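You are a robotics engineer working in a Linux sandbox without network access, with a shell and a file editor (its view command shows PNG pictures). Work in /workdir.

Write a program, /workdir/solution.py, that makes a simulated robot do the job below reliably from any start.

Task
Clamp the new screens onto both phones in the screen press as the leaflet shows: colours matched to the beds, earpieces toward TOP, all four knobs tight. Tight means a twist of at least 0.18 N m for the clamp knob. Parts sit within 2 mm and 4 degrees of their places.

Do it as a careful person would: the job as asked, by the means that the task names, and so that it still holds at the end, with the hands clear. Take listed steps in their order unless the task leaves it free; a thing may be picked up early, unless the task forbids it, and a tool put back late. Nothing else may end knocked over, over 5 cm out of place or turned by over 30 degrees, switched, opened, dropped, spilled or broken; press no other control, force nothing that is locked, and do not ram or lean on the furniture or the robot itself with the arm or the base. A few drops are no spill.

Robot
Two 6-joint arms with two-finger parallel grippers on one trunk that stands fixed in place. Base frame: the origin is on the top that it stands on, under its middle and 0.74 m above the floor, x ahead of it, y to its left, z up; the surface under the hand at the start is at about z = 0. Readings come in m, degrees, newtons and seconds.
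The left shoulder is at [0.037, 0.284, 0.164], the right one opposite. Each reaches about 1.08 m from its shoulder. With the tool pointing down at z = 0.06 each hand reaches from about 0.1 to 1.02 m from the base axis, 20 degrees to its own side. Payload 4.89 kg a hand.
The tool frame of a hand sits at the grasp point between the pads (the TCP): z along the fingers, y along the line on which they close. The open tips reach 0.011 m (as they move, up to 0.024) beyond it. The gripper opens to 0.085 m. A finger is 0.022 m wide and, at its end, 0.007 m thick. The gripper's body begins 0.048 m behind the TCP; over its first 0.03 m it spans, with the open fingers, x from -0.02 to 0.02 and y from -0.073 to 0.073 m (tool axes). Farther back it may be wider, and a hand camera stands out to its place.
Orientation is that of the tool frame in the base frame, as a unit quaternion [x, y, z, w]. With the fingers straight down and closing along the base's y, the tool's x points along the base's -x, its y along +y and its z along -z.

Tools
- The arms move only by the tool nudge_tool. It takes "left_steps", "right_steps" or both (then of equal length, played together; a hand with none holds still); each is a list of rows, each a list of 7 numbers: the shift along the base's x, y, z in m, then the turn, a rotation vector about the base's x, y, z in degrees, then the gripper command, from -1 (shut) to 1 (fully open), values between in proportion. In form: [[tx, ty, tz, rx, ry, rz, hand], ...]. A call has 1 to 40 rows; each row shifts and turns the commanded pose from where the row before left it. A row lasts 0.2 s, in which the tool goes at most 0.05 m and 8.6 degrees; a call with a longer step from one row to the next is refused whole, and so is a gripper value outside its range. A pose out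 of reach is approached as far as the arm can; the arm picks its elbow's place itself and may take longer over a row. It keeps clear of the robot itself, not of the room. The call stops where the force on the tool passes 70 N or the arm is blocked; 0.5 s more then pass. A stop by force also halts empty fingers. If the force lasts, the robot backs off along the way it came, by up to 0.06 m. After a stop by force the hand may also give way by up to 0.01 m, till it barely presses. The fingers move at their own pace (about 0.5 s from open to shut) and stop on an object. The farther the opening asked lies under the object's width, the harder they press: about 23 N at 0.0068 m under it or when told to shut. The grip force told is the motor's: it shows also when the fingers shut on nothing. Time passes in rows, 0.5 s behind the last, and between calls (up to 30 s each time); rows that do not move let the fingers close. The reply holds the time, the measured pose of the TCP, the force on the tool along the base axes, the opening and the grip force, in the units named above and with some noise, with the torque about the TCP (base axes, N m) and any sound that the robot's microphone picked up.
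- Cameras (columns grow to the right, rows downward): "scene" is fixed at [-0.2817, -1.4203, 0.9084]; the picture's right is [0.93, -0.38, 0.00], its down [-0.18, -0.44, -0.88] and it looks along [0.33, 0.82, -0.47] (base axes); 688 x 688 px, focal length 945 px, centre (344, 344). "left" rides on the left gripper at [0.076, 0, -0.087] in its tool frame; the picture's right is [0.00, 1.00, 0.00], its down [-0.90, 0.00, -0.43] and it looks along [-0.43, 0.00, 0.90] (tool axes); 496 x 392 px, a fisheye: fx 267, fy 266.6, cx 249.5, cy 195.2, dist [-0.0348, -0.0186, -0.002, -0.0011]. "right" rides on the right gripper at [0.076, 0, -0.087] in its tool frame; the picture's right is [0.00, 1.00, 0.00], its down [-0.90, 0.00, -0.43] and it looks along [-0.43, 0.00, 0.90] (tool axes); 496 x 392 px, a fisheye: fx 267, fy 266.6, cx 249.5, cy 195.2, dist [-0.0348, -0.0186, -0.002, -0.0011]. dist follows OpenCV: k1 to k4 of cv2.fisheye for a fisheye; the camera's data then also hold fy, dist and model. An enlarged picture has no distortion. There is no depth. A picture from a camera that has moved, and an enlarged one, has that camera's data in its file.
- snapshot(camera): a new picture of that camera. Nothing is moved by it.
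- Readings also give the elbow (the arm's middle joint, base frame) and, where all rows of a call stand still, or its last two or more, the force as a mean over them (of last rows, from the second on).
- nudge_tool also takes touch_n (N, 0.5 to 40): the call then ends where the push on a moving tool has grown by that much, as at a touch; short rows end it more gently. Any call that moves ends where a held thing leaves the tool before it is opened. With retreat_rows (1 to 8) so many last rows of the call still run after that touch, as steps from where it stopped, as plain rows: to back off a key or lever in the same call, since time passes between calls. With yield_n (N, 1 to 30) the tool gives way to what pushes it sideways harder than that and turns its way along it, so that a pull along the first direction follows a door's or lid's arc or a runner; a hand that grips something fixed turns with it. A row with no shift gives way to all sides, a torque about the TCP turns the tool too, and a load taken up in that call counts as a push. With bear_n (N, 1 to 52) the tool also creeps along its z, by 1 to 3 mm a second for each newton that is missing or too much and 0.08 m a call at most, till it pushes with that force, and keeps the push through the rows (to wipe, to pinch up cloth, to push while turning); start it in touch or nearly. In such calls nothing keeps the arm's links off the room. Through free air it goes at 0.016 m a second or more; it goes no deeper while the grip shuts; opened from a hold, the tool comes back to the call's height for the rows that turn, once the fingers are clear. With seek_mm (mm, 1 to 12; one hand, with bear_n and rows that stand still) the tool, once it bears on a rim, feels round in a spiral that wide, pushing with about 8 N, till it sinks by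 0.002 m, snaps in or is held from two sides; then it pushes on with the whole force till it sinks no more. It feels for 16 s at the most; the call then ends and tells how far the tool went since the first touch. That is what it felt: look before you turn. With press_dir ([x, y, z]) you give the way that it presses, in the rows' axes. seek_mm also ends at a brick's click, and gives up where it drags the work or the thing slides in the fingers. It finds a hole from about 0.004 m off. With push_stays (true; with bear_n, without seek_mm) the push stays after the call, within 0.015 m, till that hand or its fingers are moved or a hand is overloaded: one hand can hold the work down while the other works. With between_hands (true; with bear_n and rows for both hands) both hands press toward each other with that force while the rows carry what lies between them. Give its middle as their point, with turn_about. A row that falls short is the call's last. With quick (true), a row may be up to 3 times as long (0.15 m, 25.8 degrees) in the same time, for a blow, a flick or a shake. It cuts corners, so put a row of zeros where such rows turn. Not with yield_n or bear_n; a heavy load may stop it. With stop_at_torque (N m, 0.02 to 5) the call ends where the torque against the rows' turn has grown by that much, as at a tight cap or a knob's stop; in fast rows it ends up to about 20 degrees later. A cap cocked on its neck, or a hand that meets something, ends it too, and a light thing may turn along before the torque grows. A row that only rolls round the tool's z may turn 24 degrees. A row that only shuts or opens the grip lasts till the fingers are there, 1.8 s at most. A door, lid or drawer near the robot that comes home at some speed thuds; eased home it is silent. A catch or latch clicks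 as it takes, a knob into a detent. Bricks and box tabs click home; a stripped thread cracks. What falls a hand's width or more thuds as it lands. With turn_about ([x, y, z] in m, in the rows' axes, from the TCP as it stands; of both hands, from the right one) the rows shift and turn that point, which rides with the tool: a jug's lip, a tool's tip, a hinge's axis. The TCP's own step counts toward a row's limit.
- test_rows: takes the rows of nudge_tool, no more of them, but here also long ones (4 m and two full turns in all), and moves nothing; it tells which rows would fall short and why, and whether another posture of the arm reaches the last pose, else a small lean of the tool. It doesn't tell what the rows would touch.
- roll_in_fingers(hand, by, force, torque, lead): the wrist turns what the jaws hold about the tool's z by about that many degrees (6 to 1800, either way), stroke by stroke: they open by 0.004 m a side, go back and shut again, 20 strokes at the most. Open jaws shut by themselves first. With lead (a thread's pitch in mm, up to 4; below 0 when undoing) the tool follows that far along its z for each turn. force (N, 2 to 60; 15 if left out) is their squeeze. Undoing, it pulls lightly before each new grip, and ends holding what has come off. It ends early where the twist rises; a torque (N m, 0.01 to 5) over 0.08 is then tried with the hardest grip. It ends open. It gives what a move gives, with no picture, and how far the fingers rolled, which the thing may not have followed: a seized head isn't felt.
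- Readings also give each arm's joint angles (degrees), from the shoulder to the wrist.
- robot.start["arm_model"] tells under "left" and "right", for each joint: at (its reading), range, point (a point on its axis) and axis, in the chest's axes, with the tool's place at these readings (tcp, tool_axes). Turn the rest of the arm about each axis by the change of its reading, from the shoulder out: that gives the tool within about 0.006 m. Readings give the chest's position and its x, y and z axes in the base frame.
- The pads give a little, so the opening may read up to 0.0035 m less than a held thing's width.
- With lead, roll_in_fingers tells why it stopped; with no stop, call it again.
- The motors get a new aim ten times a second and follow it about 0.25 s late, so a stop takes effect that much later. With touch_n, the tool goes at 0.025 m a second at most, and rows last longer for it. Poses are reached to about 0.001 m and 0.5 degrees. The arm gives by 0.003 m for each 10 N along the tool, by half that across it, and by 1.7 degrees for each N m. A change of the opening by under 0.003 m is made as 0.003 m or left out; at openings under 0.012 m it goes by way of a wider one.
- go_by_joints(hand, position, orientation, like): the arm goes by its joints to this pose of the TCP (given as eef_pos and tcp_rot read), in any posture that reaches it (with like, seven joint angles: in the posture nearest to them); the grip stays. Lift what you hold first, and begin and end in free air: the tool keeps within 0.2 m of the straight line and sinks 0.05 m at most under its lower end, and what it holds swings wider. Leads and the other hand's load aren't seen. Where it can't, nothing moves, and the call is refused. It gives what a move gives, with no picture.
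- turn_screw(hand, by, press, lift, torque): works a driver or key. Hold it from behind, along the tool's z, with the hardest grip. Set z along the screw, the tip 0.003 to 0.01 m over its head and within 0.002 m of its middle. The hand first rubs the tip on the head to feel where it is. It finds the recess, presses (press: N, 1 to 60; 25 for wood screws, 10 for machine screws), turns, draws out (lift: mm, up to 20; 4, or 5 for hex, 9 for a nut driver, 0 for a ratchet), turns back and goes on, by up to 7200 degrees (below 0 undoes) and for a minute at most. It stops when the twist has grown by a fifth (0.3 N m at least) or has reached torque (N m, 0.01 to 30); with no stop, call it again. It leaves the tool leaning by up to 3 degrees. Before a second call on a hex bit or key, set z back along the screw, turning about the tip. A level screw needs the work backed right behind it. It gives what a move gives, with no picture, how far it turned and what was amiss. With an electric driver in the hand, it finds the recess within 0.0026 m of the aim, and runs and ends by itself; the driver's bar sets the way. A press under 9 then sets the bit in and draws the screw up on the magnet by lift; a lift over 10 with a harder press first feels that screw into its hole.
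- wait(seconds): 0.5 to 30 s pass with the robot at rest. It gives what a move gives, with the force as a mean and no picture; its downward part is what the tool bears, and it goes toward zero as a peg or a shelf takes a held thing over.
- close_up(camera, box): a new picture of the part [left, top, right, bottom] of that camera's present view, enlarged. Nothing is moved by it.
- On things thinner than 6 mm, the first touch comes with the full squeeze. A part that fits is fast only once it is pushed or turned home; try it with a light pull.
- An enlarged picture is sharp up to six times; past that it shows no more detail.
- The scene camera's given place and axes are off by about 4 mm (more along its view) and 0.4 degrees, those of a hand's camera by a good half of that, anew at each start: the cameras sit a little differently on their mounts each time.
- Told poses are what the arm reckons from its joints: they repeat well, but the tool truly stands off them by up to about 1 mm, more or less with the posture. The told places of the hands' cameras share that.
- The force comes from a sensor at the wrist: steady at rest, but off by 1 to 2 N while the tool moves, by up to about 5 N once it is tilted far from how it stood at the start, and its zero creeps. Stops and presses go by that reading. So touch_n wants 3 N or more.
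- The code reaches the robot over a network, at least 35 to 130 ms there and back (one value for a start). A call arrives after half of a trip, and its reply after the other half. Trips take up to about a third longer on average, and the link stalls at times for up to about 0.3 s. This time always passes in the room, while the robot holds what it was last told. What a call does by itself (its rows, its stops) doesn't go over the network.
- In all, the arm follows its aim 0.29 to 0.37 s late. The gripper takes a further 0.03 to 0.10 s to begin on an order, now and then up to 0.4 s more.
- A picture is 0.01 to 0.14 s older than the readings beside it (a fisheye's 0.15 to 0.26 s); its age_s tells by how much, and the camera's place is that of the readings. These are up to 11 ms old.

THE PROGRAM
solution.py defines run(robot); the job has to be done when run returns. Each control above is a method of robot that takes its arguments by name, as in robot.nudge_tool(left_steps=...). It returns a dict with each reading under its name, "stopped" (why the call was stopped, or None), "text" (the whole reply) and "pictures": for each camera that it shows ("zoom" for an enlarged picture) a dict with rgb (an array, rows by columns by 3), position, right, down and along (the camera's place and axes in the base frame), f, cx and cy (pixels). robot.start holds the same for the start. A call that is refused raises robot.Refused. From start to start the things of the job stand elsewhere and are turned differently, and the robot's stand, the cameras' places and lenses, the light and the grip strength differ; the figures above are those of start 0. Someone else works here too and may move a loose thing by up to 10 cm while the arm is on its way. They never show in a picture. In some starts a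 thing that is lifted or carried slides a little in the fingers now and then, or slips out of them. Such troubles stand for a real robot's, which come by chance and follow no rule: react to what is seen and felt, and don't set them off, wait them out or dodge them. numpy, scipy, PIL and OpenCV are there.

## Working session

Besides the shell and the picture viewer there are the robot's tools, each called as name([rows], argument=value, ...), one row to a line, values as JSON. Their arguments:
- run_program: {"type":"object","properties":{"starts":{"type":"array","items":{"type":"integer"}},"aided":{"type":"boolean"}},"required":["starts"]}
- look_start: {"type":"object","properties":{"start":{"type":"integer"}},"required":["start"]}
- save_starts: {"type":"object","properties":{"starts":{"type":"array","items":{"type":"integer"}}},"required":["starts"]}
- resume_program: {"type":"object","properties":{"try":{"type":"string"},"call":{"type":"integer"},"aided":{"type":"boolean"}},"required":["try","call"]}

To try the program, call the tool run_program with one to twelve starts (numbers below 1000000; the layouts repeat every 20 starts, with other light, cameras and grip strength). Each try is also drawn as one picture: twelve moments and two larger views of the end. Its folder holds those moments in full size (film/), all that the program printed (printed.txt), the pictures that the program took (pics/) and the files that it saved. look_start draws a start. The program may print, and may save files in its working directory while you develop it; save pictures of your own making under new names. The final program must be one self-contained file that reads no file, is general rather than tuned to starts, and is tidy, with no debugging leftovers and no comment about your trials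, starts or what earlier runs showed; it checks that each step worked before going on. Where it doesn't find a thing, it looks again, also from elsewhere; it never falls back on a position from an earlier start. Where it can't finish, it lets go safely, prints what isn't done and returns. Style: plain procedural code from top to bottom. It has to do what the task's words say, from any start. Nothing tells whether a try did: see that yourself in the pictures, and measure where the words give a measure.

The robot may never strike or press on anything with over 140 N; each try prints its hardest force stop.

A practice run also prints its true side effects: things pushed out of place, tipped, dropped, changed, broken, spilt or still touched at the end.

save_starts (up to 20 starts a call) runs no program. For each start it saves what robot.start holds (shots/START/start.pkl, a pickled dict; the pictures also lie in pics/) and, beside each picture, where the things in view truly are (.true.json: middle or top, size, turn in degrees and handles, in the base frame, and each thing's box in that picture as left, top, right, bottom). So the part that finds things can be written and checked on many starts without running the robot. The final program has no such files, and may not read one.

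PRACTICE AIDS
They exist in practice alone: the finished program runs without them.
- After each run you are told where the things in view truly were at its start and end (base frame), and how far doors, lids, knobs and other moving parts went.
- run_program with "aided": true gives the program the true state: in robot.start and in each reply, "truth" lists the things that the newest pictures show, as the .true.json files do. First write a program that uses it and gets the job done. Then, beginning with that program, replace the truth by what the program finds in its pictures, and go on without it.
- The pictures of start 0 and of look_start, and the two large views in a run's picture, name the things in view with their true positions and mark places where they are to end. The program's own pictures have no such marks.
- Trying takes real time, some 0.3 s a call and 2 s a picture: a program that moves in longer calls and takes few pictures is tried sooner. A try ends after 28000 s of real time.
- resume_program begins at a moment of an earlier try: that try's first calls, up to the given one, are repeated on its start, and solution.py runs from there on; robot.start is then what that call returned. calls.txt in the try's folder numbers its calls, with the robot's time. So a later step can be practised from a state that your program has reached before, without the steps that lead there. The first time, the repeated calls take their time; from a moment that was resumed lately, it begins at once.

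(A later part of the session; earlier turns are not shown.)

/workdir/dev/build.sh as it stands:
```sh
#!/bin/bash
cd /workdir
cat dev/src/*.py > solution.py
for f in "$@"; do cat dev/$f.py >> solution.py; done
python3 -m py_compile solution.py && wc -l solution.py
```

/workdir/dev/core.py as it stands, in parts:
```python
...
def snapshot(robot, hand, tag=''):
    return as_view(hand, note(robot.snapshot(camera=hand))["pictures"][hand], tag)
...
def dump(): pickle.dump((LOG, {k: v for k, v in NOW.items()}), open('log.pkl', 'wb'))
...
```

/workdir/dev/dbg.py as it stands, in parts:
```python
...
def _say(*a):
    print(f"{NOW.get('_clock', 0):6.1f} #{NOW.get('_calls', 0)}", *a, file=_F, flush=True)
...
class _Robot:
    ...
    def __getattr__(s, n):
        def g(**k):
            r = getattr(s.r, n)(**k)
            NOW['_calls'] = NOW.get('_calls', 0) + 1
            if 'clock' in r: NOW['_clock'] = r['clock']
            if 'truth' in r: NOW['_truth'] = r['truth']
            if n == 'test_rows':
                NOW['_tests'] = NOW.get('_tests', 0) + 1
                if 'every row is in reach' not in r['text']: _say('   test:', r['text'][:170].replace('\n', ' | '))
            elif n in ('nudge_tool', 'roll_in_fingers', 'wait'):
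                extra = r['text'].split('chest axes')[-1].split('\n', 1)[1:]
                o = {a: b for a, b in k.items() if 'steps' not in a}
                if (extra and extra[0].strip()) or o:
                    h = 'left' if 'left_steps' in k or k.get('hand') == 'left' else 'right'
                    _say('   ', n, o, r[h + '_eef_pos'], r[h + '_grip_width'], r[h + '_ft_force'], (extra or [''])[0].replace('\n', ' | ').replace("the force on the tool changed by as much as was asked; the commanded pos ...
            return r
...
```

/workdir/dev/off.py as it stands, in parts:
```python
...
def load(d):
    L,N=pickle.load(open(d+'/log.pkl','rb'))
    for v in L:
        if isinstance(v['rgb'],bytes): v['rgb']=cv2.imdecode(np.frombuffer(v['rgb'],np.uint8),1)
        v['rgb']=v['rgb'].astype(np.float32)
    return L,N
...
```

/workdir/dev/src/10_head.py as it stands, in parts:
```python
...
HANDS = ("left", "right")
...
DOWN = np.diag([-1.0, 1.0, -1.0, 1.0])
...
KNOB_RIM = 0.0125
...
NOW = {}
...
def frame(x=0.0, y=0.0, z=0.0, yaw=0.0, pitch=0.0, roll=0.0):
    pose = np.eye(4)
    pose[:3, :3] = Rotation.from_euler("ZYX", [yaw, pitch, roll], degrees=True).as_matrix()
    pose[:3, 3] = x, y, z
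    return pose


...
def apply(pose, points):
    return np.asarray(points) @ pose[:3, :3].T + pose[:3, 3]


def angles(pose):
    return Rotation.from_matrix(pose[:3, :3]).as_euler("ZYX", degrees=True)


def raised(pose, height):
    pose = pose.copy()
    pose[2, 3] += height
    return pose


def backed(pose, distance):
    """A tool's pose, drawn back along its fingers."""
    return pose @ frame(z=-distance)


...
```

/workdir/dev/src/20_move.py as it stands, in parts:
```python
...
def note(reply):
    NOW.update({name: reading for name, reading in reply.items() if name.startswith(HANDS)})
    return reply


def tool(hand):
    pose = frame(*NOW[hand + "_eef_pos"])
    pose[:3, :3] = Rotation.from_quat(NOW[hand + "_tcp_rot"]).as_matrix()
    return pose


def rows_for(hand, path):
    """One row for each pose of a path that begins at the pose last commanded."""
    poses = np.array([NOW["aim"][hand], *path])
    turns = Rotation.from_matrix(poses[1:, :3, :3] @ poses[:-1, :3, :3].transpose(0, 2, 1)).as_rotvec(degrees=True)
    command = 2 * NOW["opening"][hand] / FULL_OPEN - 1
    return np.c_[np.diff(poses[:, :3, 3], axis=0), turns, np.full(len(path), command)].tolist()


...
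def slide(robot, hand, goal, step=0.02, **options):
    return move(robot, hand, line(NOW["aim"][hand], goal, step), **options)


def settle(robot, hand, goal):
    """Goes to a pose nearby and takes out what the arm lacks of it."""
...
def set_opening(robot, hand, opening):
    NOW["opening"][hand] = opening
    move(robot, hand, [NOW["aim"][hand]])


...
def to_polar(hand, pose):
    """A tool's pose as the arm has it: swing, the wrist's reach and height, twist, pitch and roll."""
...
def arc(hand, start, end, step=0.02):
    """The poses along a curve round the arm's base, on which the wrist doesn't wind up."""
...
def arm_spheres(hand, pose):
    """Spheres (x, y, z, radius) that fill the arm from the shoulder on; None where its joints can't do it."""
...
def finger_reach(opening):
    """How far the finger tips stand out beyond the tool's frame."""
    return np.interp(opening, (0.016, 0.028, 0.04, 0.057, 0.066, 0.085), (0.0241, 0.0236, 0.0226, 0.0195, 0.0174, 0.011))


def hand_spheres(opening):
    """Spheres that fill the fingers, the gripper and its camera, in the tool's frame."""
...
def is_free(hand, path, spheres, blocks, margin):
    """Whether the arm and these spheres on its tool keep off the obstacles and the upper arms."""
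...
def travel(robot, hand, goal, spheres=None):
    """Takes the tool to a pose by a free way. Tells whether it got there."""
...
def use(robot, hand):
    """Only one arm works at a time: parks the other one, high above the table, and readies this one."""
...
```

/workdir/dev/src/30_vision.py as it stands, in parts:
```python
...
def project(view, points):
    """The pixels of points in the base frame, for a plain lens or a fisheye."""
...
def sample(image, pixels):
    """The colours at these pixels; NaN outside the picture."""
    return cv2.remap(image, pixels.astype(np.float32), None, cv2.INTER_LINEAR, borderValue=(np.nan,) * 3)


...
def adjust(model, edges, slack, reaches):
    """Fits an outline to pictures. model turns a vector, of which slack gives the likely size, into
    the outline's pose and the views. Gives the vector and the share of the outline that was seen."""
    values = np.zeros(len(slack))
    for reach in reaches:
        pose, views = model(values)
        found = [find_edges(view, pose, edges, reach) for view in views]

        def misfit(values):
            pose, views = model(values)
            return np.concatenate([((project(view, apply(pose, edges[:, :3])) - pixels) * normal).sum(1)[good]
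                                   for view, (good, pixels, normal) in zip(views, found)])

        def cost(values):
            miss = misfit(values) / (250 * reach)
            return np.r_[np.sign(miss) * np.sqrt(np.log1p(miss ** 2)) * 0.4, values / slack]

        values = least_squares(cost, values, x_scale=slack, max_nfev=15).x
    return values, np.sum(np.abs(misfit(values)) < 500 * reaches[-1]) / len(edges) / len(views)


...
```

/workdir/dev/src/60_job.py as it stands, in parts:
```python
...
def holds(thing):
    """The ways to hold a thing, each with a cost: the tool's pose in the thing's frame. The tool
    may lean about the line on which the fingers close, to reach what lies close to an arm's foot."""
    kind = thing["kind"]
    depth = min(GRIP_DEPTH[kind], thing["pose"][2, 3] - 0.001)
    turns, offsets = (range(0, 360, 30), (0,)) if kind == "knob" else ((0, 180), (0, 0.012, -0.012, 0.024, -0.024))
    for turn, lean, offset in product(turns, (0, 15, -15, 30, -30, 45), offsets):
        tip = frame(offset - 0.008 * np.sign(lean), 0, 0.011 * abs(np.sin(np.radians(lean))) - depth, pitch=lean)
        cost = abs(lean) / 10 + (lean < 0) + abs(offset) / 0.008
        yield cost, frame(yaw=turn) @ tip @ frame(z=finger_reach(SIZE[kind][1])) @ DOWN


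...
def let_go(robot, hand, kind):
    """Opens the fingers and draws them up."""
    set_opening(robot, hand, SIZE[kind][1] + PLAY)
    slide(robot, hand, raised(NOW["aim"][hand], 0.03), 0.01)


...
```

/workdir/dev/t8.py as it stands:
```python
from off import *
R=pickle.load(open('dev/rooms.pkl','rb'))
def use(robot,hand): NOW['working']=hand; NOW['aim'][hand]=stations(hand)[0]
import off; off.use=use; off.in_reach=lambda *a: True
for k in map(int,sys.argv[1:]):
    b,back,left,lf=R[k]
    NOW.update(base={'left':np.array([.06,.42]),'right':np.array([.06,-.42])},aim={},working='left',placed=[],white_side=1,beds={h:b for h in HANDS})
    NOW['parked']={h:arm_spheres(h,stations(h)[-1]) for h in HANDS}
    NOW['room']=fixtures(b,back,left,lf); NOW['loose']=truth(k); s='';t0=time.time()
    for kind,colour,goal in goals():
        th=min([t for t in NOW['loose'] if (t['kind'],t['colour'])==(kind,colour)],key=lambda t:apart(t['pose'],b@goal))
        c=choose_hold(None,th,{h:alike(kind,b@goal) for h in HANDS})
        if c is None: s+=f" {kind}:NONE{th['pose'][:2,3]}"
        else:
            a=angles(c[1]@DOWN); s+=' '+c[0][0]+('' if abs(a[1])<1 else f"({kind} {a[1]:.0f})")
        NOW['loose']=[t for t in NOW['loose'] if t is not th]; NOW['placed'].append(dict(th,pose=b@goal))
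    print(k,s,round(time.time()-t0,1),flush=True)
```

View /workdir/pics/b.png

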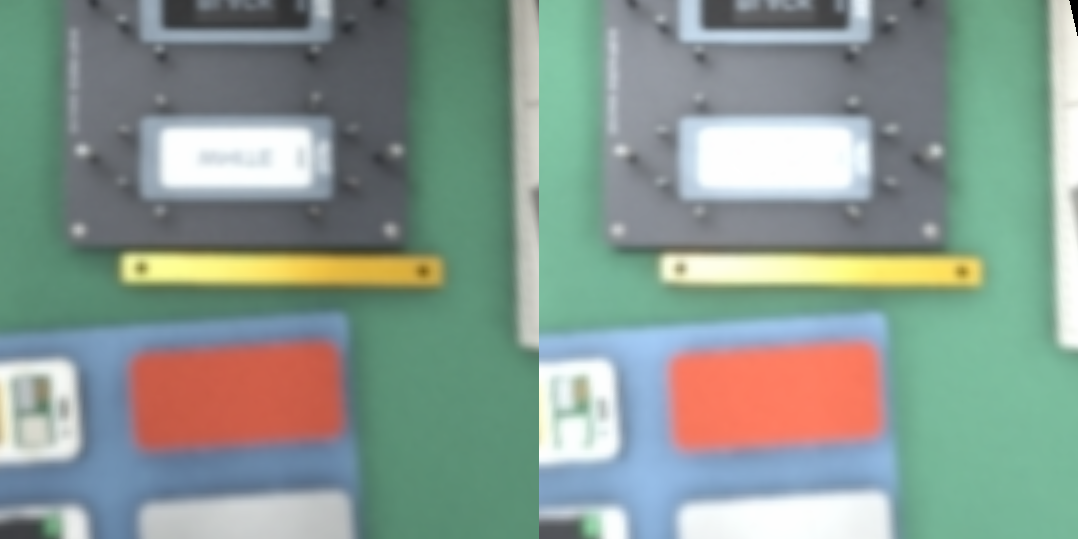

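```bash
cd /workdir; python3 - <<'E'
p='dev/src/30_vision.py'; s=open(p).read()
s=s.replace('''    return values, np.sum(np.abs(misfit(values)) < 500 * reaches[-1]) / len(edges) / len(views)
''','''    shown = [np.isfinite(sample(view["rgb"], project(view, apply(pose, edges[None, :, :3])))).mean() for view in views]
    return values, np.sum(np.abs(misfit(values)) < 500 * reaches[-1]) / len(edges) / np.maximum(shown, 0.5).sum()
''')
open(p,'w').write(s)
p='dev/src/60_job.py'; s=open(p).read()
s=s.replace('''    turns, offsets = (range(0, 360, 30), (0,)) if kind == "knob" else ((0, 180), (0, 0.012, -0.012, 0.024, -0.024))
''','''    turns = range(0, 360, 30) if kind == "knob" else (0, 180)
    offsets = {"knob": (0,), "bar": (0, 0.02, -0.02, 0.045, -0.045, 0.09)}.get(kind, (0, 0.012, -0.012, 0.024, -0.024))
''')
open(p,'w').write(s)
E
python3 dev/t8.py 0; dev/build.sh dbg
```

```text
0  r r r r r r l l l r l l l l 3.5
1021 solution.py
```

run_program(starts=[100,102], aided=true)

```text
start 100: the program ran to its end; ended at 1701 s after 636 calls; force stops 0; side effects: none; picture: runs/015_start100/film.png
truly, at the start (base frame, m): white phone body middle [0.212, 0.332, 0.015], turned -94.0 degrees; white phone screen middle [0.219, 0.42, 0.012], turned -94.0 degrees; rubber pad middle [0.368, 0.321, 0.013], turned -94.0 degrees; pressure plate middle [0.374, 0.409, 0.014], turned -94.0 degrees; clamp bar middle [0.396, 0.247, 0.005], turned 91.0 degrees; black phone body middle [0.272, -0.048, 0.015], turned -89.0 degrees; black phone screen middle [0.273, -0.136, 0.012], turned -89.0 degrees; rubber pad middle [0.428, -0.047, 0.013], turned -89.0 degrees; pressure plate middle [0.429, -0.135, 0.014], turned -89.0 degrees; clamp bar middle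 [0.385, -0.395, 0.005], turned -95.0 degrees; clamp knob middle [0.276, 0.567, 0.01], turned 129.0 degrees; clamp knob middle [0.431, 0.551, 0.01], turned 156.0 degrees; clamp knob middle [0.422, -0.258, 0.01], turned -114.0 degrees; clamp knob middle [0.358, -0.316, 0.01], turned -109.0 degrees; press leaflet middle [0.63, 0.08, 0.133], turned -91.0 degrees; ribbed screen rest middle [0.35, -0.092, 0.006], turned -89.0 degrees
truly, at the end (base frame, m): white phone body middle [0.369, 0.181, 0.02], turned -90.0 degrees; white phone screen middle [0.368, 0.181, 0.025], turned -90.0 degrees; rubber pad middle [0.368, 0.181, 0.028], turned -90.0 degrees; pressure plate middle [0.368, 0.181, 0.033], turned -89.0 degrees; clamp bar middle [0.369, 0.181, 0.041], turned 91.0 degrees; black phone body middle [0.368, 0.089, 0.02], turned -90.0 degrees; black phone screen middle [0.368, 0.089, 0.025], turned -90.0 degrees; rubber pad middle [0.368, 0.089, 0.028], turned -90.0 degrees; pressure plate middle [0.368, 0.089, 0.033], turned -90.0 degrees; clamp bar middle [0.368, 0.089, 0.041], turned -90.0 degrees; clamp knob middle [0.284, 0.181, 0.056], turned 97.0 degrees; clamp knob middle [0.452, 0.181, 0.057], turned 37.0 degrees; clamp knob middle [0.284, 0.089, 0.057], turned -159.0 degrees; clamp knob middle [0.452, 0.089, 0.057], turned -152.0 degrees
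chest axes: [[1.0, 0.0, 0.0], [0.0, 1.0, 0.0], [0.0, 0.0, 1.0]]
fingers rolled: 1100.0
strokes: 7 None -0.0034000000000000002 0.0411
chest axes: [[1.0, 0.0, 0.0], [0.0, 1.0, 0.0], [0.0, 0.0, 1.0]]
fingers rolled: 1100.0
strokes: 7 None -0.0030000000000000027 0.0411
chest axes: [[1.0, 0.0, 0.0], [0.0, 1.0, 0.0], [0.0, 0.0, 1.0]]
fingers rolled: 1100.0
strokes: 7 None -0.001999999999999988 0.0422
chest axes: [[1.0, 0.0, 0.0], [0.0, 1.0, 0.0], [0.0, 0.0, 1.0]]
fingers rolled: 1100.0
strokes: 7 None -0.0034000000000000002 0.0411
chest axes: [[1.0, 0.0, 0.0], [0.0, 1.0, 0.0], [0.0, 0.0, 1.0]]
fingers rolled: 1100.0
strokes: 7 None -0.002599999999999991 0.0414
chest axes: [[1.0, 0.0, 0.0], [0.0, 1.0, 0.0], [0.0, 0.0, 1.0]]
fingers rolled: 825.0
strokes: 7
stopped: the twist at the wrist rose to the torque asked for the twist at the wrist rose to the torque asked for -0.0029 0.0425
chest axes: [[1.0, 0.0, 0.0], [0.0, 1.0, 0.0], [0.0, 0.0, 1.0]]
fingers rolled: 1100.0
strokes: 7 None -0.0022000000000000075 0.0414
chest axes: [[1.0, 0.0, 0.0], [0.0, 1.0, 0.0], [0.0, 0.0, 1.0]]
fingers rolled: 1056.0
strokes: 8
stopped: the twist at the wrist rose to the torque asked for the twist at the wrist rose to the torque asked for -0.002699999999999994 0.0425
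chest axes: [[1.0, 0.0, 0.0], [0.0, 1.0, 0.0], [0.0, 0.0, 1.0]]
fingers rolled: 304.0
strokes: 4
stopped: the twist at the wrist rose to the torque asked for the twist at the wrist rose to the torque asked for -0.0015000000000000013 0.0422
chest axes: [[1.0, 0.0, 0.0], [0.0, 1.0, 0.0], [0.0, 0.0, 1.0]]
fingers rolled: 0.0
strokes: 2
stopped: the twist at the wrist rose to the torque asked for the twist at the wrist rose to the torque asked for 0.00020000000000000573 0.0411
chest axes: [[1.0, 0.0, 0.0], [0.0, 1.0, 0.0], [0.0, 0.0, 1.0]]
fingers rolled: 0.0
strokes: 2
stopped: the twist at the wrist rose to the torque asked for the twist at the wrist rose to the torque asked for 0.00040000000000001146 0.0414
chest axes: [[1.0, 0.0, 0.0], [0.0, 1.0, 0.0], [0.0, 0.0, 1.0]]
fingers rolled: 0.0
strokes: 2
stopped: the twist at the wrist rose to the torque asked for the twist at the wrist rose to the torque asked for 0.00020000000000000573 0.0414

start 102: the program ran to its end; ended at 1136 s after 674 calls; force stops 0; side effects: sp knob white0 is still touched; picture: runs/015_start102/film.png
truly, at the start (base frame, m): white phone body middle [0.211, 0.199, 0.015], turned -96.0 degrees; white phone screen middle [0.22, 0.287, 0.012], turned -96.0 degrees; rubber pad middle [0.366, 0.184, 0.013], turned -96.0 degrees; pressure plate middle [0.375, 0.271, 0.014], turned -96.0 degrees; clamp bar middle [0.4, 0.415, 0.005], turned -72.0 degrees; black phone body middle [0.24, -0.117, 0.015], turned -91.0 degrees; black phone screen middle [0.239, -0.205, 0.012], turned -91.0 degrees; rubber pad middle [0.396, -0.12, 0.013], turned -91.0 degrees; pressure plate middle [0.395, -0.208, 0.014], turned -91.0 degrees; clamp bar middle [0.609, -0.269, 0.005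], turned 81.0 degrees; clamp knob middle [0.317, 0.52, 0.01], turned -155.0 degrees; clamp knob middle [0.247, 0.38, 0.01], turned -165.0 degrees; clamp knob middle [0.266, -0.323, 0.01], turned 111.0 degrees; clamp knob middle [0.335, -0.415, 0.01], turned -174.0 degrees; press leaflet middle [0.6, 0.02, 0.133], turned -92.0 degrees; red phone middle [0.396, -0.68, 0.029], turned -90.0 degrees
truly, at the end (base frame, m): white phone body middle [0.368, 0.081, 0.02], turned -90.0 degrees; white phone screen middle [0.368, 0.081, 0.025], turned -90.0 degrees; rubber pad middle [0.368, 0.081, 0.028], turned -90.0 degrees; pressure plate middle [0.367, 0.081, 0.033], turned -90.0 degrees; clamp bar middle [0.368, 0.081, 0.041], turned -90.0 degrees; black phone body middle [0.368, -0.011, 0.02], turned -90.0 degrees; black phone screen middle [0.368, -0.011, 0.025], turned -90.0 degrees; rubber pad middle [0.368, -0.011, 0.028], turned -90.0 degrees; pressure plate middle [0.368, -0.011, 0.033], turned -90.0 degrees; clamp bar middle [0.368, -0.011, 0.041], turned 90.0 degrees; clamp knob middle [0.452, -0.011, 0.09], turned -165.0 degrees; clamp knob middle [0.284, 0.081, 0.063], turned -165.0 degrees; clamp knob middle [0.452, 0.081, 0.063], turned 108.0 degrees; clamp knob middle [0.284, -0.011, 0.063], turned -174.0 degrees; press leaflet middle [0.6, 0.02, 0.133], turned -92.0 degrees; ribbed screen rest middle [0.318, -0.162, 0.006], turned -91.0 degrees
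Not done: stuck
```

```bash
cd /workdir; cut -c1-210 runs/015_start100/dbg.txt | grep -v "roll_in\|touch_n': 5" | sed 's/nudge_tool//; s/stopped in row.*touch/T/' | head -120
```

```text
 103.1 #55 ROOM 0.742 0.742 [538.0 90.0 0.0 -1.0 0.0 0.0]
 103.1 #55 LOOSE v15 pad(0.428,-0.049,v8.5) plate(0.430,-0.135,v7.9) body(0.272,-0.049,v7.5) pad(0.369,0.319,v6.1) screen(0.276,-0.141,v5.8) bar(0.397,0.244,v5.4) body(0.210,0.332,v4.6) plate(0.373,0.410,v4.0) 
 153.5 #82 CALIB v24 right True [368.0 135.0 15.9 -0.1 0.0 0.0] [-0.2 0.5 -3.8 -0.1 -0.0 -0.0] 1
 207.2 #113 CALIB v33 left True [367.9 135.1 16.1 0.1 0.0 0.0] [-1.5 -0.7 -1.3 0.2 -0.0 -0.1] 1
 220.4 #118 CHOOSE body white [209.9 332.2 16.0 -4.0 0.0 0.0] ('right', '[0.0 0.0 10.0 0.0 0.0 0.0]', '[368.1 181.0 23.9 -0.1 0.0 0.0]') cpu 9
 229.3 #122  sight v34 body [212.4 332.3 18.9 -4.0 0.0 0.1] rel [2.5 0.3 2.9 0.0 0.0 0.1] [1.0, 1.0, 0.45, 0.77]
 242.9 #130  pick True 0.057
 247.3 #133  grip v35 rel [-0.0 0.1 -0.3 -0.1 -0.1 0.1] [0.74, 0.87, 0.98, 0.98]
 257.3 #138      {'touch_n': 4} [0.3684, 0.181, 0.0339] 0.057 [0.3, 0.3, 0.1] T
 257.3 #138  lower True [ 0.2  0.1 -0.1] 0.17
 262.8 #143  sight v36 body [368.3 181.3 24.0 0.0 0.0 0.0] rel [0.3 0.3 0.1 0.1 0.0 0.0] [1.0, 0.88, 0.62, 0.85]
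 262.8 #143 DONE
 262.8 #144 CHOOSE body black [272.4 -49.3 16.0 0.0 0.0 0.0] ('right', '[0.0 0.0 10.0 0.0 0.0 0.0]', '[367.9 89.0 23.9 -0.1 0.0 0.0]') cpu 11
 269.3 #148  sight v37 body [271.8 -48.3 19.0 0.5 0.1 0.1] rel [-0.6 1.0 3.0 0.5 0.1 0.1] [1.0, 1.0, 0.64, 0.6]
 282.9 #156  pick True 0.0573
 286.5 #159  grip v38 rel [0.2 0.5 0.3 -0.3 -0.0 0.8] [0.92, 0.92, 0.93, 0.64]
 295.7 #165      {'touch_n': 4} [0.3681, 0.0896, 0.0499] 0.057 [-0.1, 1.5, -1.6] T
 295.7 #165  lower False [ 0.1  0.5 16.7] 0.31
 299.9 #169  grip v39 rel [-0.0 -0.1 0.0 -0.1 -0.1 0.4] [0.91, 0.63, 0.92, 0.91]
 311.2 #175      {'touch_n': 4} [0.3682, 0.089, 0.0333] 0.057 [-0.1, 0.4, -0.2] T
 311.2 #175  lower True [ 0.2 -0.2  0.1] 0.35
 316.9 #180  sight v40 body [368.4 88.8 23.9 -0.2 0.2 0.1] rel [0.4 -0.2 0.0 -0.1 0.2 0.1] [0.98, 0.57, 0.97, 0.93]
 316.9 #180 DONE
 316.9 #181 CHOOSE screen white [215.9 416.2 16.0 -4.0 0.0 0.0] ('right', '[0.0 0.0 15.0 180.0 0.0 0.0]', '[368.1 181.0 26.9 -0.1 0.0 0.0]') cpu 13
 325.7 #185  sight v41 screen [218.5 419.9 13.8 -4.0 -0.1 -0.3] rel [2.3 3.9 -2.2 -0.0 -0.1 -0.3] [0.86, 0.86, 0.71, 0.73]
 339.3 #193  pick True 0.057
 344.4 #196  grip v42 rel [0.3 0.1 -3.5 -0.3 -13.1 -0.1] [0.77, 0.69, 0.75, 0.51]
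 347.7 #199  grip v43 rel [0.0 0.0 -0.1 -0.0 -0.0 -0.4] [0.83, 0.78, 0.65, 0.64]
 358.8 #205      {'touch_n': 4} [0.372, 0.1809, 0.0452] 0.057 [0.2, 1.5, -0.3] T
 358.8 #205  lower True [ 0.9 -0.1 -0.3] 0.64
 365.3 #210  sight v44 screen [367.9 180.5 27.0 -0.2 -0.2 -0.2] rel [-0.2 -0.5 0.1 -0.2 -0.2 -0.2] [0.86, 0.86, 0.71, 0.6]
 365.3 #210 DONE
 365.3 #211 CHOOSE screen black [276.3 -140.6 16.0 0.0 0.0 0.0] ('right', '[0.0 0.0 15.0 0.0 0.0 0.0]', '[367.9 89.0 26.9 -0.1 0.0 0.0]') cpu 15
 374.0 #215  sight v45 screen [272.8 -136.2 13.1 0.5 -0.1 -0.5] rel [-3.5 4.4 -2.9 0.5 -0.1 -0.5] [1.0, 1.0, 0.59, 0.84]
 387.6 #223  pick True 0.057
 392.3 #226  grip v46 rel [-1.4 -0.1 0.2 0.0 -1.0 -0.7] [0.83, 0.84, 0.83, 0.84]
 402.0 #232      {'touch_n': 4} [0.3684, 0.0883, 0.0505] 0.057 [-1.7, 1.2, -1.4] T
 402.0 #232  lower False [-0.9 -0.3  8.9] 0.1
 406.2 #236  grip v47 rel [1.7 -0.1 -0.6 -0.1 0.9 1.1] [0.7, 0.9, 0.91, 0.72]
 413.1 #239      {'touch_n': 4} [0.3675, 0.0889, 0.0428] 0.057 [-0.1, -0.2, -0.5] T
 413.1 #239  lower True [ 0.1 -0.1  0.6] 0.27
 418.7 #244  sight v48 screen [367.5 89.7 26.3 -0.1 -0.1 -0.3] rel [-0.5 0.7 -0.6 -0.0 -0.1 -0.3] [0.93, 0.93, 0.78, 0.64]
 418.7 #244 DONE
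 418.7 #245 CHOOSE pad None [368.5 318.5 16.0 176.0 0.0 0.0] ('right', '[0.0 0.0 14.0 180.0 0.0 0.0]', '[368.1 181.0 30.9 179.9 0.0 0.0]') cpu 16
 424.8 #249  sight v49 pad [367.8 321.8 14.9 176.0 0.3 0.1] rel [0.9 -3.2 -1.1 0.0 0.3 0.1] [1.0, 1.0, 0.64, 0.97]
 434.4 #254  pick True 0.0573
 438.0 #257  grip v50 rel [0.1 0.2 -0.4 0.1 -0.0 0.3] [0.94, 0.95, 0.73, 0.94]
 448.3 #263      {'touch_n': 4} [0.3681, 0.1815, 0.0508] 0.0573 [0.3, -0.1, -1.1] T
 448.3 #263  lower False [-0.5  0.6  5.3] 0.45
 452.5 #267  grip v51 rel [-0.1 -0.0 -0.1 -0.1 0.1 0.0] [0.97, 0.77, 0.97, 0.78]
 463.5 #273      {'touch_n': 4} [0.368, 0.181, 0.0451] 0.0573 [-1.0, 0.3, -0.6] T
 463.5 #273  lower True [-0.5  0.2 -0.4] 0.22
 469.3 #278  sight v52 pad [367.9 181.2 30.4 -179.7 -0.0 0.0] rel [0.2 -0.2 -0.5 0.3 -0.0 0.0] [0.91, 0.93, 0.74, 0.49]
 469.3 #278 DONE
 469.3 #279 CHOOSE pad None [428.4 -49.3 16.0 0.0 0.0 0.0] ('right', '[0.0 0.0 14.0 0.0 0.0 0.0]', '[367.9 89.0 30.9 -0.1 0.0 0.0]') cpu 19
 476.1 #283  sight v53 pad [427.7 -46.5 14.9 0.5 -0.3 0.0] rel [-0.7 2.8 -1.1 0.5 -0.3 0.0] [1.0, 1.0, 0.71, 0.61]
 484.6 #287  pick True 0.0573
 488.1 #290  grip v54 rel [-0.1 -0.1 -0.1 0.0 -0.0 -0.3] [0.95, 0.77, 0.96, 0.95]
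 499.1 #296      {'touch_n': 4} [0.3679, 0.089, 0.0458] 0.057 [-0.3, 0.8, 0.3] T
 499.1 #296  lower True [-0.1  0.2 -0.5] 0.43
 504.7 #301  sight v55 pad [368.3 89.1 30.4 -0.5 0.1 -0.0] rel [0.4 0.1 -0.5 -0.4 0.1 -0.0] [1.0, 1.0, 0.71, 0.55]
 504.7 #301 DONE
 517.0 #306 CHOOSE plate None [373.2 409.7 16.0 176.0 0.0 0.0] ('left', '[0.0 0.0 12.0 180.0 0.0 0.0]', '[367.8 181.1 37.1 -179.9 0.0 0.0]') cpu 20
 526.3 #310  sight v56 plate [374.0 409.1 16.7 176.1 -0.0 -0.1] rel [-0.9 0.5 0.7 0.1 -0.0 -0.1] [1.0, 1.0, 0.73, 0.91]
 539.8 #318  pick True 0.057
 544.6 #321  grip v57 rel [0.0 0.4 0.5 -0.1 0.9 -0.4] [1.0, 1.0, 1.0, 0.72]
 555.2 #327      {'touch_n': 4} [0.3692, 0.181, 0.0491] 0.057 [-0.6, -0.2, 0.0] T
 555.2 #327  lower True [ 0.8 -0.1  0.8] 0.44
 560.9 #332  sight v58 plate [368.4 181.4 36.4 -179.9 -0.1 0.0] rel [-0.5 -0.3 -0.7 0.0 -0.1 0.0] [1.0, 1.0, 1.0, 0.5]
 560.9 #332 DONE
 560.9 #333 CHOOSE plate None [430.5 -134.5 16.0 0.0 0.0 0.0] ('left', '[0.0 0.0 12.0 0.0 0.0 0.0]', '[367.9 89.1 37.1 0.1 0.0 0.0]') cpu 21
 568.5 #337  sight v59 plate [428.7 -134.6 16.9 0.7 -0.1 0.0] rel [-1.7 -0.1 0.9 0.7 -0.1 0.0] [1.0, 1.0, 0.49, 1.0]
 582.1 #345  pick True 0.0573
 586.6 #348  grip v60 rel [-0.1 0.2 0.3 0.1 -0.6 0.9] [1.0, 1.0, 0.99, 0.99]
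 597.3 #354      {'touch_n': 4} [0.3679, 0.089, 0.0488] 0.0573 [-0.3, 0.3, -1.1] T
 597.3 #354  lower True [-0.1 -0.3 -0.1] 0.53
 602.8 #359  sight v61 plate [367.6 88.6 36.3 0.2 0.1 -0.1] rel [-0.3 -0.5 -0.8 0.2 0.1 -0.1] [1.0, 1.0, 1.0, 0.5]
 602.8 #359 DONE
 602.8 #360 CHOOSE bar None [396.5 244.5 10.0 0.0 0.0 0.0] ('left', '[90.0 0.0 16.1 0.0 0.0 0.0]', '[367.8 181.1 47.1 0.1 0.0 0.0]') cpu 22
 608.7 #364  sight v62 bar [395.1 247.6 11.7 0.8 -0.1 0.0] rel [-1.4 3.1 1.7 0.8 -0.1 0.0] [1.0, 1.0, 1.0, 0.67]
 622.2 #372  pick True 0.0159
 625.0 #375  grip v63 rel [-0.1 0.3 1.1 0.1 1.5 0.0] [0.98, 0.97, 0.64, 0.98]
 630.6 #377      {'touch_n': 4} [0.4572, 0.1814, 0.0638] 0.0159 [-0.3, 0.3, 0.4] T
 630.6 #377  lower True [ 0.3  0.1 -0.2] 0.4
 636.1 #382  sight v64 bar [367.1 181.0 49.4 0.0 -0.3 0.1] rel [-0.7 -0.0 2.3 -0.0 -0.3 0.1] [0.6, 0.94, 0.94, 0.43]
 636.1 #382 DONE
 648.9 #387 CHOOSE bar None [385.5 -392.5 10.0 174.0 0.0 0.0] ('right', '[0.0 0.0 16.1 180.0 0.0 0.0]', '[367.9 89.0 46.9 179.9 0.0 0.0]') cpu 24
 658.0 #391  sight v65 bar [385.7 -394.7 10.4 174.9 -0.7 -0.2] rel [-0.4 2.2 0.4 0.9 -0.7 -0.2] [0.94, 0.94, 0.72, 0.58]
 667.8 #396  pick True 0.0159
 676.6 #399  grip v66 rel [0.0 0.3 -0.1 -0.2 0.3 -0.3] [0.88, 0.88, 0.88, 0.47]
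 687.4 #405      {'touch_n': 4} [0.3684, 0.0891, 0.0636] 0.0159 [-0.3, 0.0, 0.8] T
 687.4 #405  lower True [0.2 0.1 0.1] 0.35
 692.9 #410  sight v67 bar [368.2 89.1 48.0 179.9 -1.3 -0.4] rel [-0.2 -0.1 1.1 -0.1 -1.3 -0.4] [0.86, 0.91, 0.58, 0.43]
 692.9 #410 DONE
 705.3 #415 CHOOSE knob None [275.8 565.3 20.0 0.0 0.0 0.0] ('left', '[0.0 0.0 8.6 60.0 0.0 0.0]', '[283.8 181.0 72.6 0.1 0.0 0.0]') cpu 26
 718.3 #420  sight v68 knob [275.5 567.0 20.1 -0.0 -0.0 0.0] rel [-0.3 1.7 0.1 -0.0 -0.0 0.0] [1.0]
 731.8 #428  pick True 0.0278
 738.8 #431  grip v69 rel [-0.5 -0.1 -0.0 -0.0 -0.0 0.0] [0.91]
 748.9 #437      {'touch_n': 4} [0.2841, 0.1811, 0.0798] 0.0274 [0.8, 0.0, -2.9] T
 753.6 #438      {'bear_n': 8, 'seek_mm': 4, 'press_dir': [0, 0, -1]} [0.284, 0.1812, 0.0796] 0.0274 [0.5, -0.1, -0.5] stopped in row 8 (left hand): it sank and bears again, or is held from two sides;
 753.6 #438  lower True [-0.2  0.1 -1.4] 0.67
 756.7 #440 DONE
 756.7 #441 CHOOSE knob None [429.3 550.2 20.0 0.0 0.0 0.0] ('left', '[0.0 0.0 8.6 30.0 0.0 0.0]', '[451.8 181.1 72.6 0.1 0.0 0.0]') cpu 26
 764.5 #445  sight v70 knob [430.2 551.2 20.1 -0.0 -0.0 0.0] rel [0.9 1.0 0.1 -0.0 -0.0 0.0] [0.98]
 777.8 #453  pick True 0.0278
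 784.0 #456  grip v71 rel [0.3 0.3 0.7 -0.0 -0.0 0.0] [0.82]
 794.0 #462      {'touch_n': 4} [0.451, 0.1805, 0.0802] 0.0274 [-0.1, 0.1, -0.1] T
 798.8 #463      {'bear_n': 8, 'seek_mm': 4, 'press_dir': [0, 0, -1]} [0.4509, 0.1803, 0.08] 0.0274 [-0.1, -0.3, 1.1] stopped in row 8 (left hand): it sank and bears again, or is held from two sides; 
 798.8 #463  lower True [-0.6 -0.4 -0.4] 0.63
 802.2 #465 DONE
 802.2 #466 CHOOSE knob None [420.5 -255.5 20.0 0.0 0.0 0.0] ('left', '[0.0 0.0 8.6 -60.0 0.0 0.0]', '[283.9 89.0 72.6 0.1 0.0 0.0]') cpu 27
 811.6 #470  sight v72 knob [422.1 -257.2 20.1 0.0 -0.0 -0.0] rel [1.6 -1.7 0.1 0.0 -0.0 -0.0] [1.0]
 819.8 #474  pick True 0.0278
 825.8 #477  grip v73 rel [0.4 0.1 -0.1 0.0 -0.0 -0.0] [0.91]
 835.9 #483      {'touch_n': 4} [0.2839, 0.0892, 0.08] 0.0278 [0.1, 0.6, 0.8] T
 840.9 #484      {'bear_n': 8, 'seek_mm': 4, 'press_dir': [0, 0, -1]} [0.2838, 0.0894, 0.0795] 0.0278 [0.7, 0.0, 1.2] stopped in row 8 (left hand): it sank and bears again, or is held from two sides; 
 840.9 #484  lower True [ 0.1  0.4 -1. ] 0.78
 844.3 #486 DONE
 844.3 #487 CHOOSE knob None [357.4 -315.3 20.0 0.0 0.0 0.0] ('left', '[0.0 0.0 8.6 -60.0 0.0 0.0]', '[451.9 89.1 72.6 0.1 0.0 0.0]') cpu 28
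 852.4 #491  sight v74 knob [357.6 -315.1 20.1 -0.0 -0.0 -0.0] rel [0.2 0.2 0.1 -0.0 -0.0 -0.0] [0.82]
```

```bash
cd /workdir; cut -c1-330 runs/015_start102/dbg.txt | sed 's/nudge_tool//; s/stopped in row.*touch/T/' | tail -42
```

```text
 963.6 #583    test: right hand would fall short: row 12 (row 12: the arm would meet the robot's body; short by 0.023 m and 0.0 degrees; another posture of the arm reaches the last pose)
 963.6 #584    test: right hand would fall short: row 16 (row 16: the arm would meet the robot's body; short by 0.024 m and 0.0 degrees; another posture of the arm reaches the last pose)
 963.6 #585    test: right hand would fall short: row 14 (row 14: the arm would meet the robot's body; short by 0.023 m and 0.0 degrees; another posture of the arm reaches the last pose)
 963.6 #586    test: right hand would fall short: row 10 (row 10: the arm would meet the robot's body; short by 0.023 m and 0.0 degrees; another posture of the arm reaches the last pose)
 963.6 #587    test: right hand would fall short: row 10 (row 10: the arm would meet the robot's body; short by 0.023 m and 0.0 degrees; another posture of the arm reaches the last pose)
 963.6 #588    test: right hand would fall short: row 10 (row 10: the arm would meet the robot's body; short by 0.023 m and 0.0 degrees; another posture of the arm reaches the last pose)
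 963.6 #589    test: right hand would fall short: row 9, 10, 11 (row 9: the arm would meet the robot's body; short by 0.008 m and 0.0 degrees; another posture of the arm reaches the last pose
 963.6 #590    test: right hand would fall short: row 10 (row 10: the arm would meet the robot's body; short by 0.023 m and 0.0 degrees; another posture of the arm reaches the last pose)
 963.6 #591    test: right hand would fall short: row 10 (row 10: the arm would meet the robot's body; short by 0.024 m and 0.0 degrees; another posture of the arm reaches the last pose)
 963.6 #592    test: right hand would fall short: row 10 (row 10: the arm would meet the robot's body; short by 0.023 m and 0.0 degrees; another posture of the arm reaches the last pose)
 963.6 #593    test: right hand would fall short: row 10 (row 10: the arm would meet the robot's body; short by 0.023 m and 0.0 degrees; another posture of the arm reaches the last pose)
 963.6 #594    test: right hand would fall short: row 10 (row 10: the arm would meet the robot's body; short by 0.023 m and 0.0 degrees; another posture of the arm reaches the last pose)
 963.6 #595    test: right hand would fall short: row 9, 10, 11 (row 9: the arm would meet the robot's body; short by 0.008 m and 0.0 degrees; another posture of the arm reaches the last pose
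 963.6 #596    test: right hand would fall short: row 12 (row 12: the arm would meet the robot's body; short by 0.023 m and 0.0 degrees; another posture of the arm reaches the last pose)
 963.6 #597    test: right hand would fall short: row 14 (row 14: the arm would meet the robot's body; short by 0.023 m and 0.0 degrees; another posture of the arm reaches the last pose)
 963.6 #598    test: right hand would fall short: row 16 (row 16: the arm would meet the robot's body; short by 0.024 m and 0.0 degrees; another posture of the arm reaches the last pose)
 963.6 #599    test: right hand would fall short: row 10 (row 10: the arm would meet the robot's body; short by 0.023 m and 0.0 degrees; another posture of the arm reaches the last pose)
 982.9 #604 CHOOSE knob None [265.6 -322.9 20.0 0.0 0.0 0.0] ('left', '[0.0 0.0 8.6 -60.0 0.0 0.0]', '[452.5 80.8 72.6 -0.0 0.0 0.0]') cpu 50
 991.4 #608  sight v109 knob [266.6 -323.1 20.2 0.0 -0.0 -0.0] rel [1.0 -0.2 0.2 0.0 -0.0 -0.0] [0.84]
1001.2 #614      {'touch_n': 5} [0.2666, -0.3231, 0.029] 0.0403 [0.3, 0.3, 0.2] 
1004.8 #616  pick True 0.0275
1012.6 #619  grip v110 rel [0.1 -0.1 0.1 0.0 -0.0 -0.0] [0.95]
1020.2 #623      {'touch_n': 4} [0.4524, 0.0813, 0.0807] 0.0275 [2.2, 0.9, 0.1] T
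1025.6 #624      {'bear_n': 8, 'seek_mm': 4, 'press_dir': [0, 0, -1]} [0.4526, 0.0809, 0.0804] 0.0273 [0.0, 0.5, 1.2] stopped in row 8 (left hand): it sank and bears again, or is held from two sides; the commanded pose is now the measured one
1025.6 #624  lower True [ 0.2  0.  -0.9] 0.17
1029.0 #626 DONE
1041.1 #631 CHOOSE knob None [333.6 -414.9 20.0 0.0 0.0 0.0] ('right', '[0.0 0.0 8.6 -30.0 0.0 0.0]', '[284.2 -10.8 72.5 -0.1 0.0 0.0]') cpu 51
1050.7 #635  sight v111 knob [335.6 -415.5 20.1 0.0 -0.0 -0.0] rel [2.0 -0.6 0.1 0.0 -0.0 -0.0] [0.95]
1060.5 #641      {'touch_n': 5} [0.3354, -0.4153, 0.0284] 0.04 [-0.7, -0.5, 0.9] 
1064.0 #643  pick True 0.0275
1071.8 #646  grip v112 rel [0.2 0.2 -0.1 -0.0 -0.0 -0.0] [0.95]
1081.9 #652      {'touch_n': 4} [0.2843, -0.0107, 0.0806] 0.0275 [-0.3, -0.3, 0.5] T
1087.5 #653      {'bear_n': 8, 'seek_mm': 4, 'press_dir': [0, 0, -1]} [0.2842, -0.011, 0.0797] 0.0275 [-0.4, 0.1, 0.3] stopped in row 8 (right hand): it sank and bears again, or is held from two sides; the commanded pose is now the measured one
1087.5 #653  lower True [ 0.4 -0.2 -1.2] 0.39
1090.7 #655 DONE
1102.9 #660 CHOOSE knob None [317.6 520.0 20.0 0.0 0.0 0.0] ('left', '[0.0 0.0 8.6 60.0 0.0 0.0]', '[452.4 -11.2 72.6 -0.0 0.0 0.0]') cpu 52
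1114.5 #665  sight v113 knob [317.0 520.5 20.0 0.0 0.0 0.0] rel [-0.7 0.4 -0.0 0.0 0.0 0.0] [1.0]
1120.5 #668      {'touch_n': 5} [0.3175, 0.5207, 0.0286] 0.0403 [0.9, -0.1, 0.6] 
1124.0 #670  pick True 0.0281
1136.1 #674  grip v114 rel None [0.59]
1136.1 #674  put failed
1136.1 #674 END tests 185 cpu 52
```

```bash
cd /workdir; tail -3 runs/015_start100/calls.txt | cut -c1-200; cat > dev/exp1.py <<'E'

def _run(robot):
    NOW.update(_pickle.load(open('/workdir/runs/015_start100/log.pkl', 'rb'))[1])
    note(robot.start)
    rng = np.random.default_rng(0)
    data = []
    for hand in HANDS:
        use(robot, hand)
        for i in range(260):
            for _ in range(200):
                near = HANDS[i % 2]
                r, a = rng.uniform(0.1, 0.3), rng.uniform(-110, 110)
                lean = rng.choice([0, 0, 15, -15, 30, -30, 45])
                pose = frame(*NOW['base'][near], rng.uniform(0.028, 0.1), a) @ frame(r, yaw=rng.uniform(-180, 180), pitch=lean) @ DOWN
                if arm_spheres(hand, pose) is not None and is_free(hand, [pose], hand_spheres(0.069) - (0, 0, 0, 0.02), [], 0): break
            NOW['opening'][hand] = 0.069
            path = arc(hand, NOW['aim'][hand], backed(pose, 0.08), 0.1)[1::2] + [backed(pose, 0.08), pose]
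            data.append((hand, pose, len(path), robot.r.test_rows(**{hand + '_steps': rows_for(hand, path)})['text']))
    _pickle.dump(data, open('reach.pkl', 'wb'))
    hand = 'right'
    for knob in NOW['placed'][-4:]:
        yaw = to_polar(hand, knob["pose"] @ DOWN)[0] + 45
        gripped = frame(*knob["pose"][:2, 3], 0.067, yaw) @ frame(z=finger_reach(0.028) - KNOB_RIM) @ DOWN
        set_opening(robot, hand, 0.04)
        travel(robot, hand, raised(gripped, 0.04)); settle(robot, hand, raised(gripped, 0.02)); slide(robot, hand, gripped, 0.004, touch_n=5)
        set_opening(robot, hand, 0)
        for i in range(7):
            r = note(robot.snapshot(camera=hand))
            k = min((t for t in r['truth'] if 'knob' in t['name']), key=lambda t: norm(np.array(t['centre'][:2]) - knob['pose'][:2, 3]))
            _say(round(angles(tool(hand) @ DOWN)[0] - yaw, 1), NOW[hand + '_ft_torque'], NOW[hand + '_grip_width'], k['yaw'], k['centre'][2])
            slide(robot, hand, NOW['aim'][hand] @ frame(yaw=3))
        let_go(robot, hand, 'knob')
    use(robot, None)
E
dev/build.sh dbg exp1
```

```text
634 1693.5 s test_rows
635 1697.8 s nudge_tool
636 1701.4 s nudge_tool
1054 solution.py
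```

resume_program(try="015_start100", call=636, aided=true)

```text
start 100: the program ran to its end; ended at 1857 s after 628 calls; force stops 0; side effects: none; picture: runs/016_start100/film.png
truly, at the start (base frame, m): white phone body middle [0.212, 0.332, 0.015], turned -94.0 degrees; white phone screen middle [0.219, 0.42, 0.012], turned -94.0 degrees; rubber pad middle [0.368, 0.321, 0.013], turned -94.0 degrees; pressure plate middle [0.374, 0.409, 0.014], turned -94.0 degrees; clamp bar middle [0.396, 0.247, 0.005], turned 91.0 degrees; black phone body middle [0.272, -0.048, 0.015], turned -89.0 degrees; black phone screen middle [0.273, -0.136, 0.012], turned -89.0 degrees; rubber pad middle [0.428, -0.047, 0.013], turned -89.0 degrees; pressure plate middle [0.429, -0.135, 0.014], turned -89.0 degrees; clamp bar middle [0.385, -0.395, 0.005], turned -95.0 degrees; clamp knob middle [0.276, 0.567, 0.01], turned 129.0 degrees; clamp knob middle [0.431, 0.551, 0.01], turned 156.0 degrees; clamp knob middle [0.422, -0.258, 0.01], turned -114.0 degrees; clamp knob middle [0.358, -0.316, 0.01], turned -109.0 degrees; press leaflet middle [0.63, 0.08, 0.133], turned -91.0 degrees; ribbed screen rest middle [0.35, -0.092, 0.006], turned -89.0 degrees
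truly, at the end (base frame, m): white phone body middle [0.369, 0.181, 0.02], turned -90.0 degrees; white phone screen middle [0.368, 0.181, 0.025], turned -90.0 degrees; rubber pad middle [0.368, 0.181, 0.028], turned -90.0 degrees; pressure plate middle [0.368, 0.181, 0.033], turned -89.0 degrees; clamp bar middle [0.369, 0.181, 0.041], turned 91.0 degrees; black phone body middle [0.368, 0.089, 0.02], turned -90.0 degrees; black phone screen middle [0.368, 0.089, 0.025], turned -90.0 degrees; rubber pad middle [0.368, 0.089, 0.028], turned -90.0 degrees; pressure plate middle [0.368, 0.089, 0.033], turned -90.0 degrees; clamp bar middle [0.368, 0.089, 0.041], turned -90.0 degrees; clamp knob middle [0.284, 0.181, 0.056], turned 78.0 degrees; clamp knob middle [0.452, 0.181, 0.057], turned 29.0 degrees; clamp knob middle [0.284, 0.089, 0.057], turned -164.0 degrees; clamp knob middle [0.452, 0.089, 0.057], turned -157.0 degrees
```

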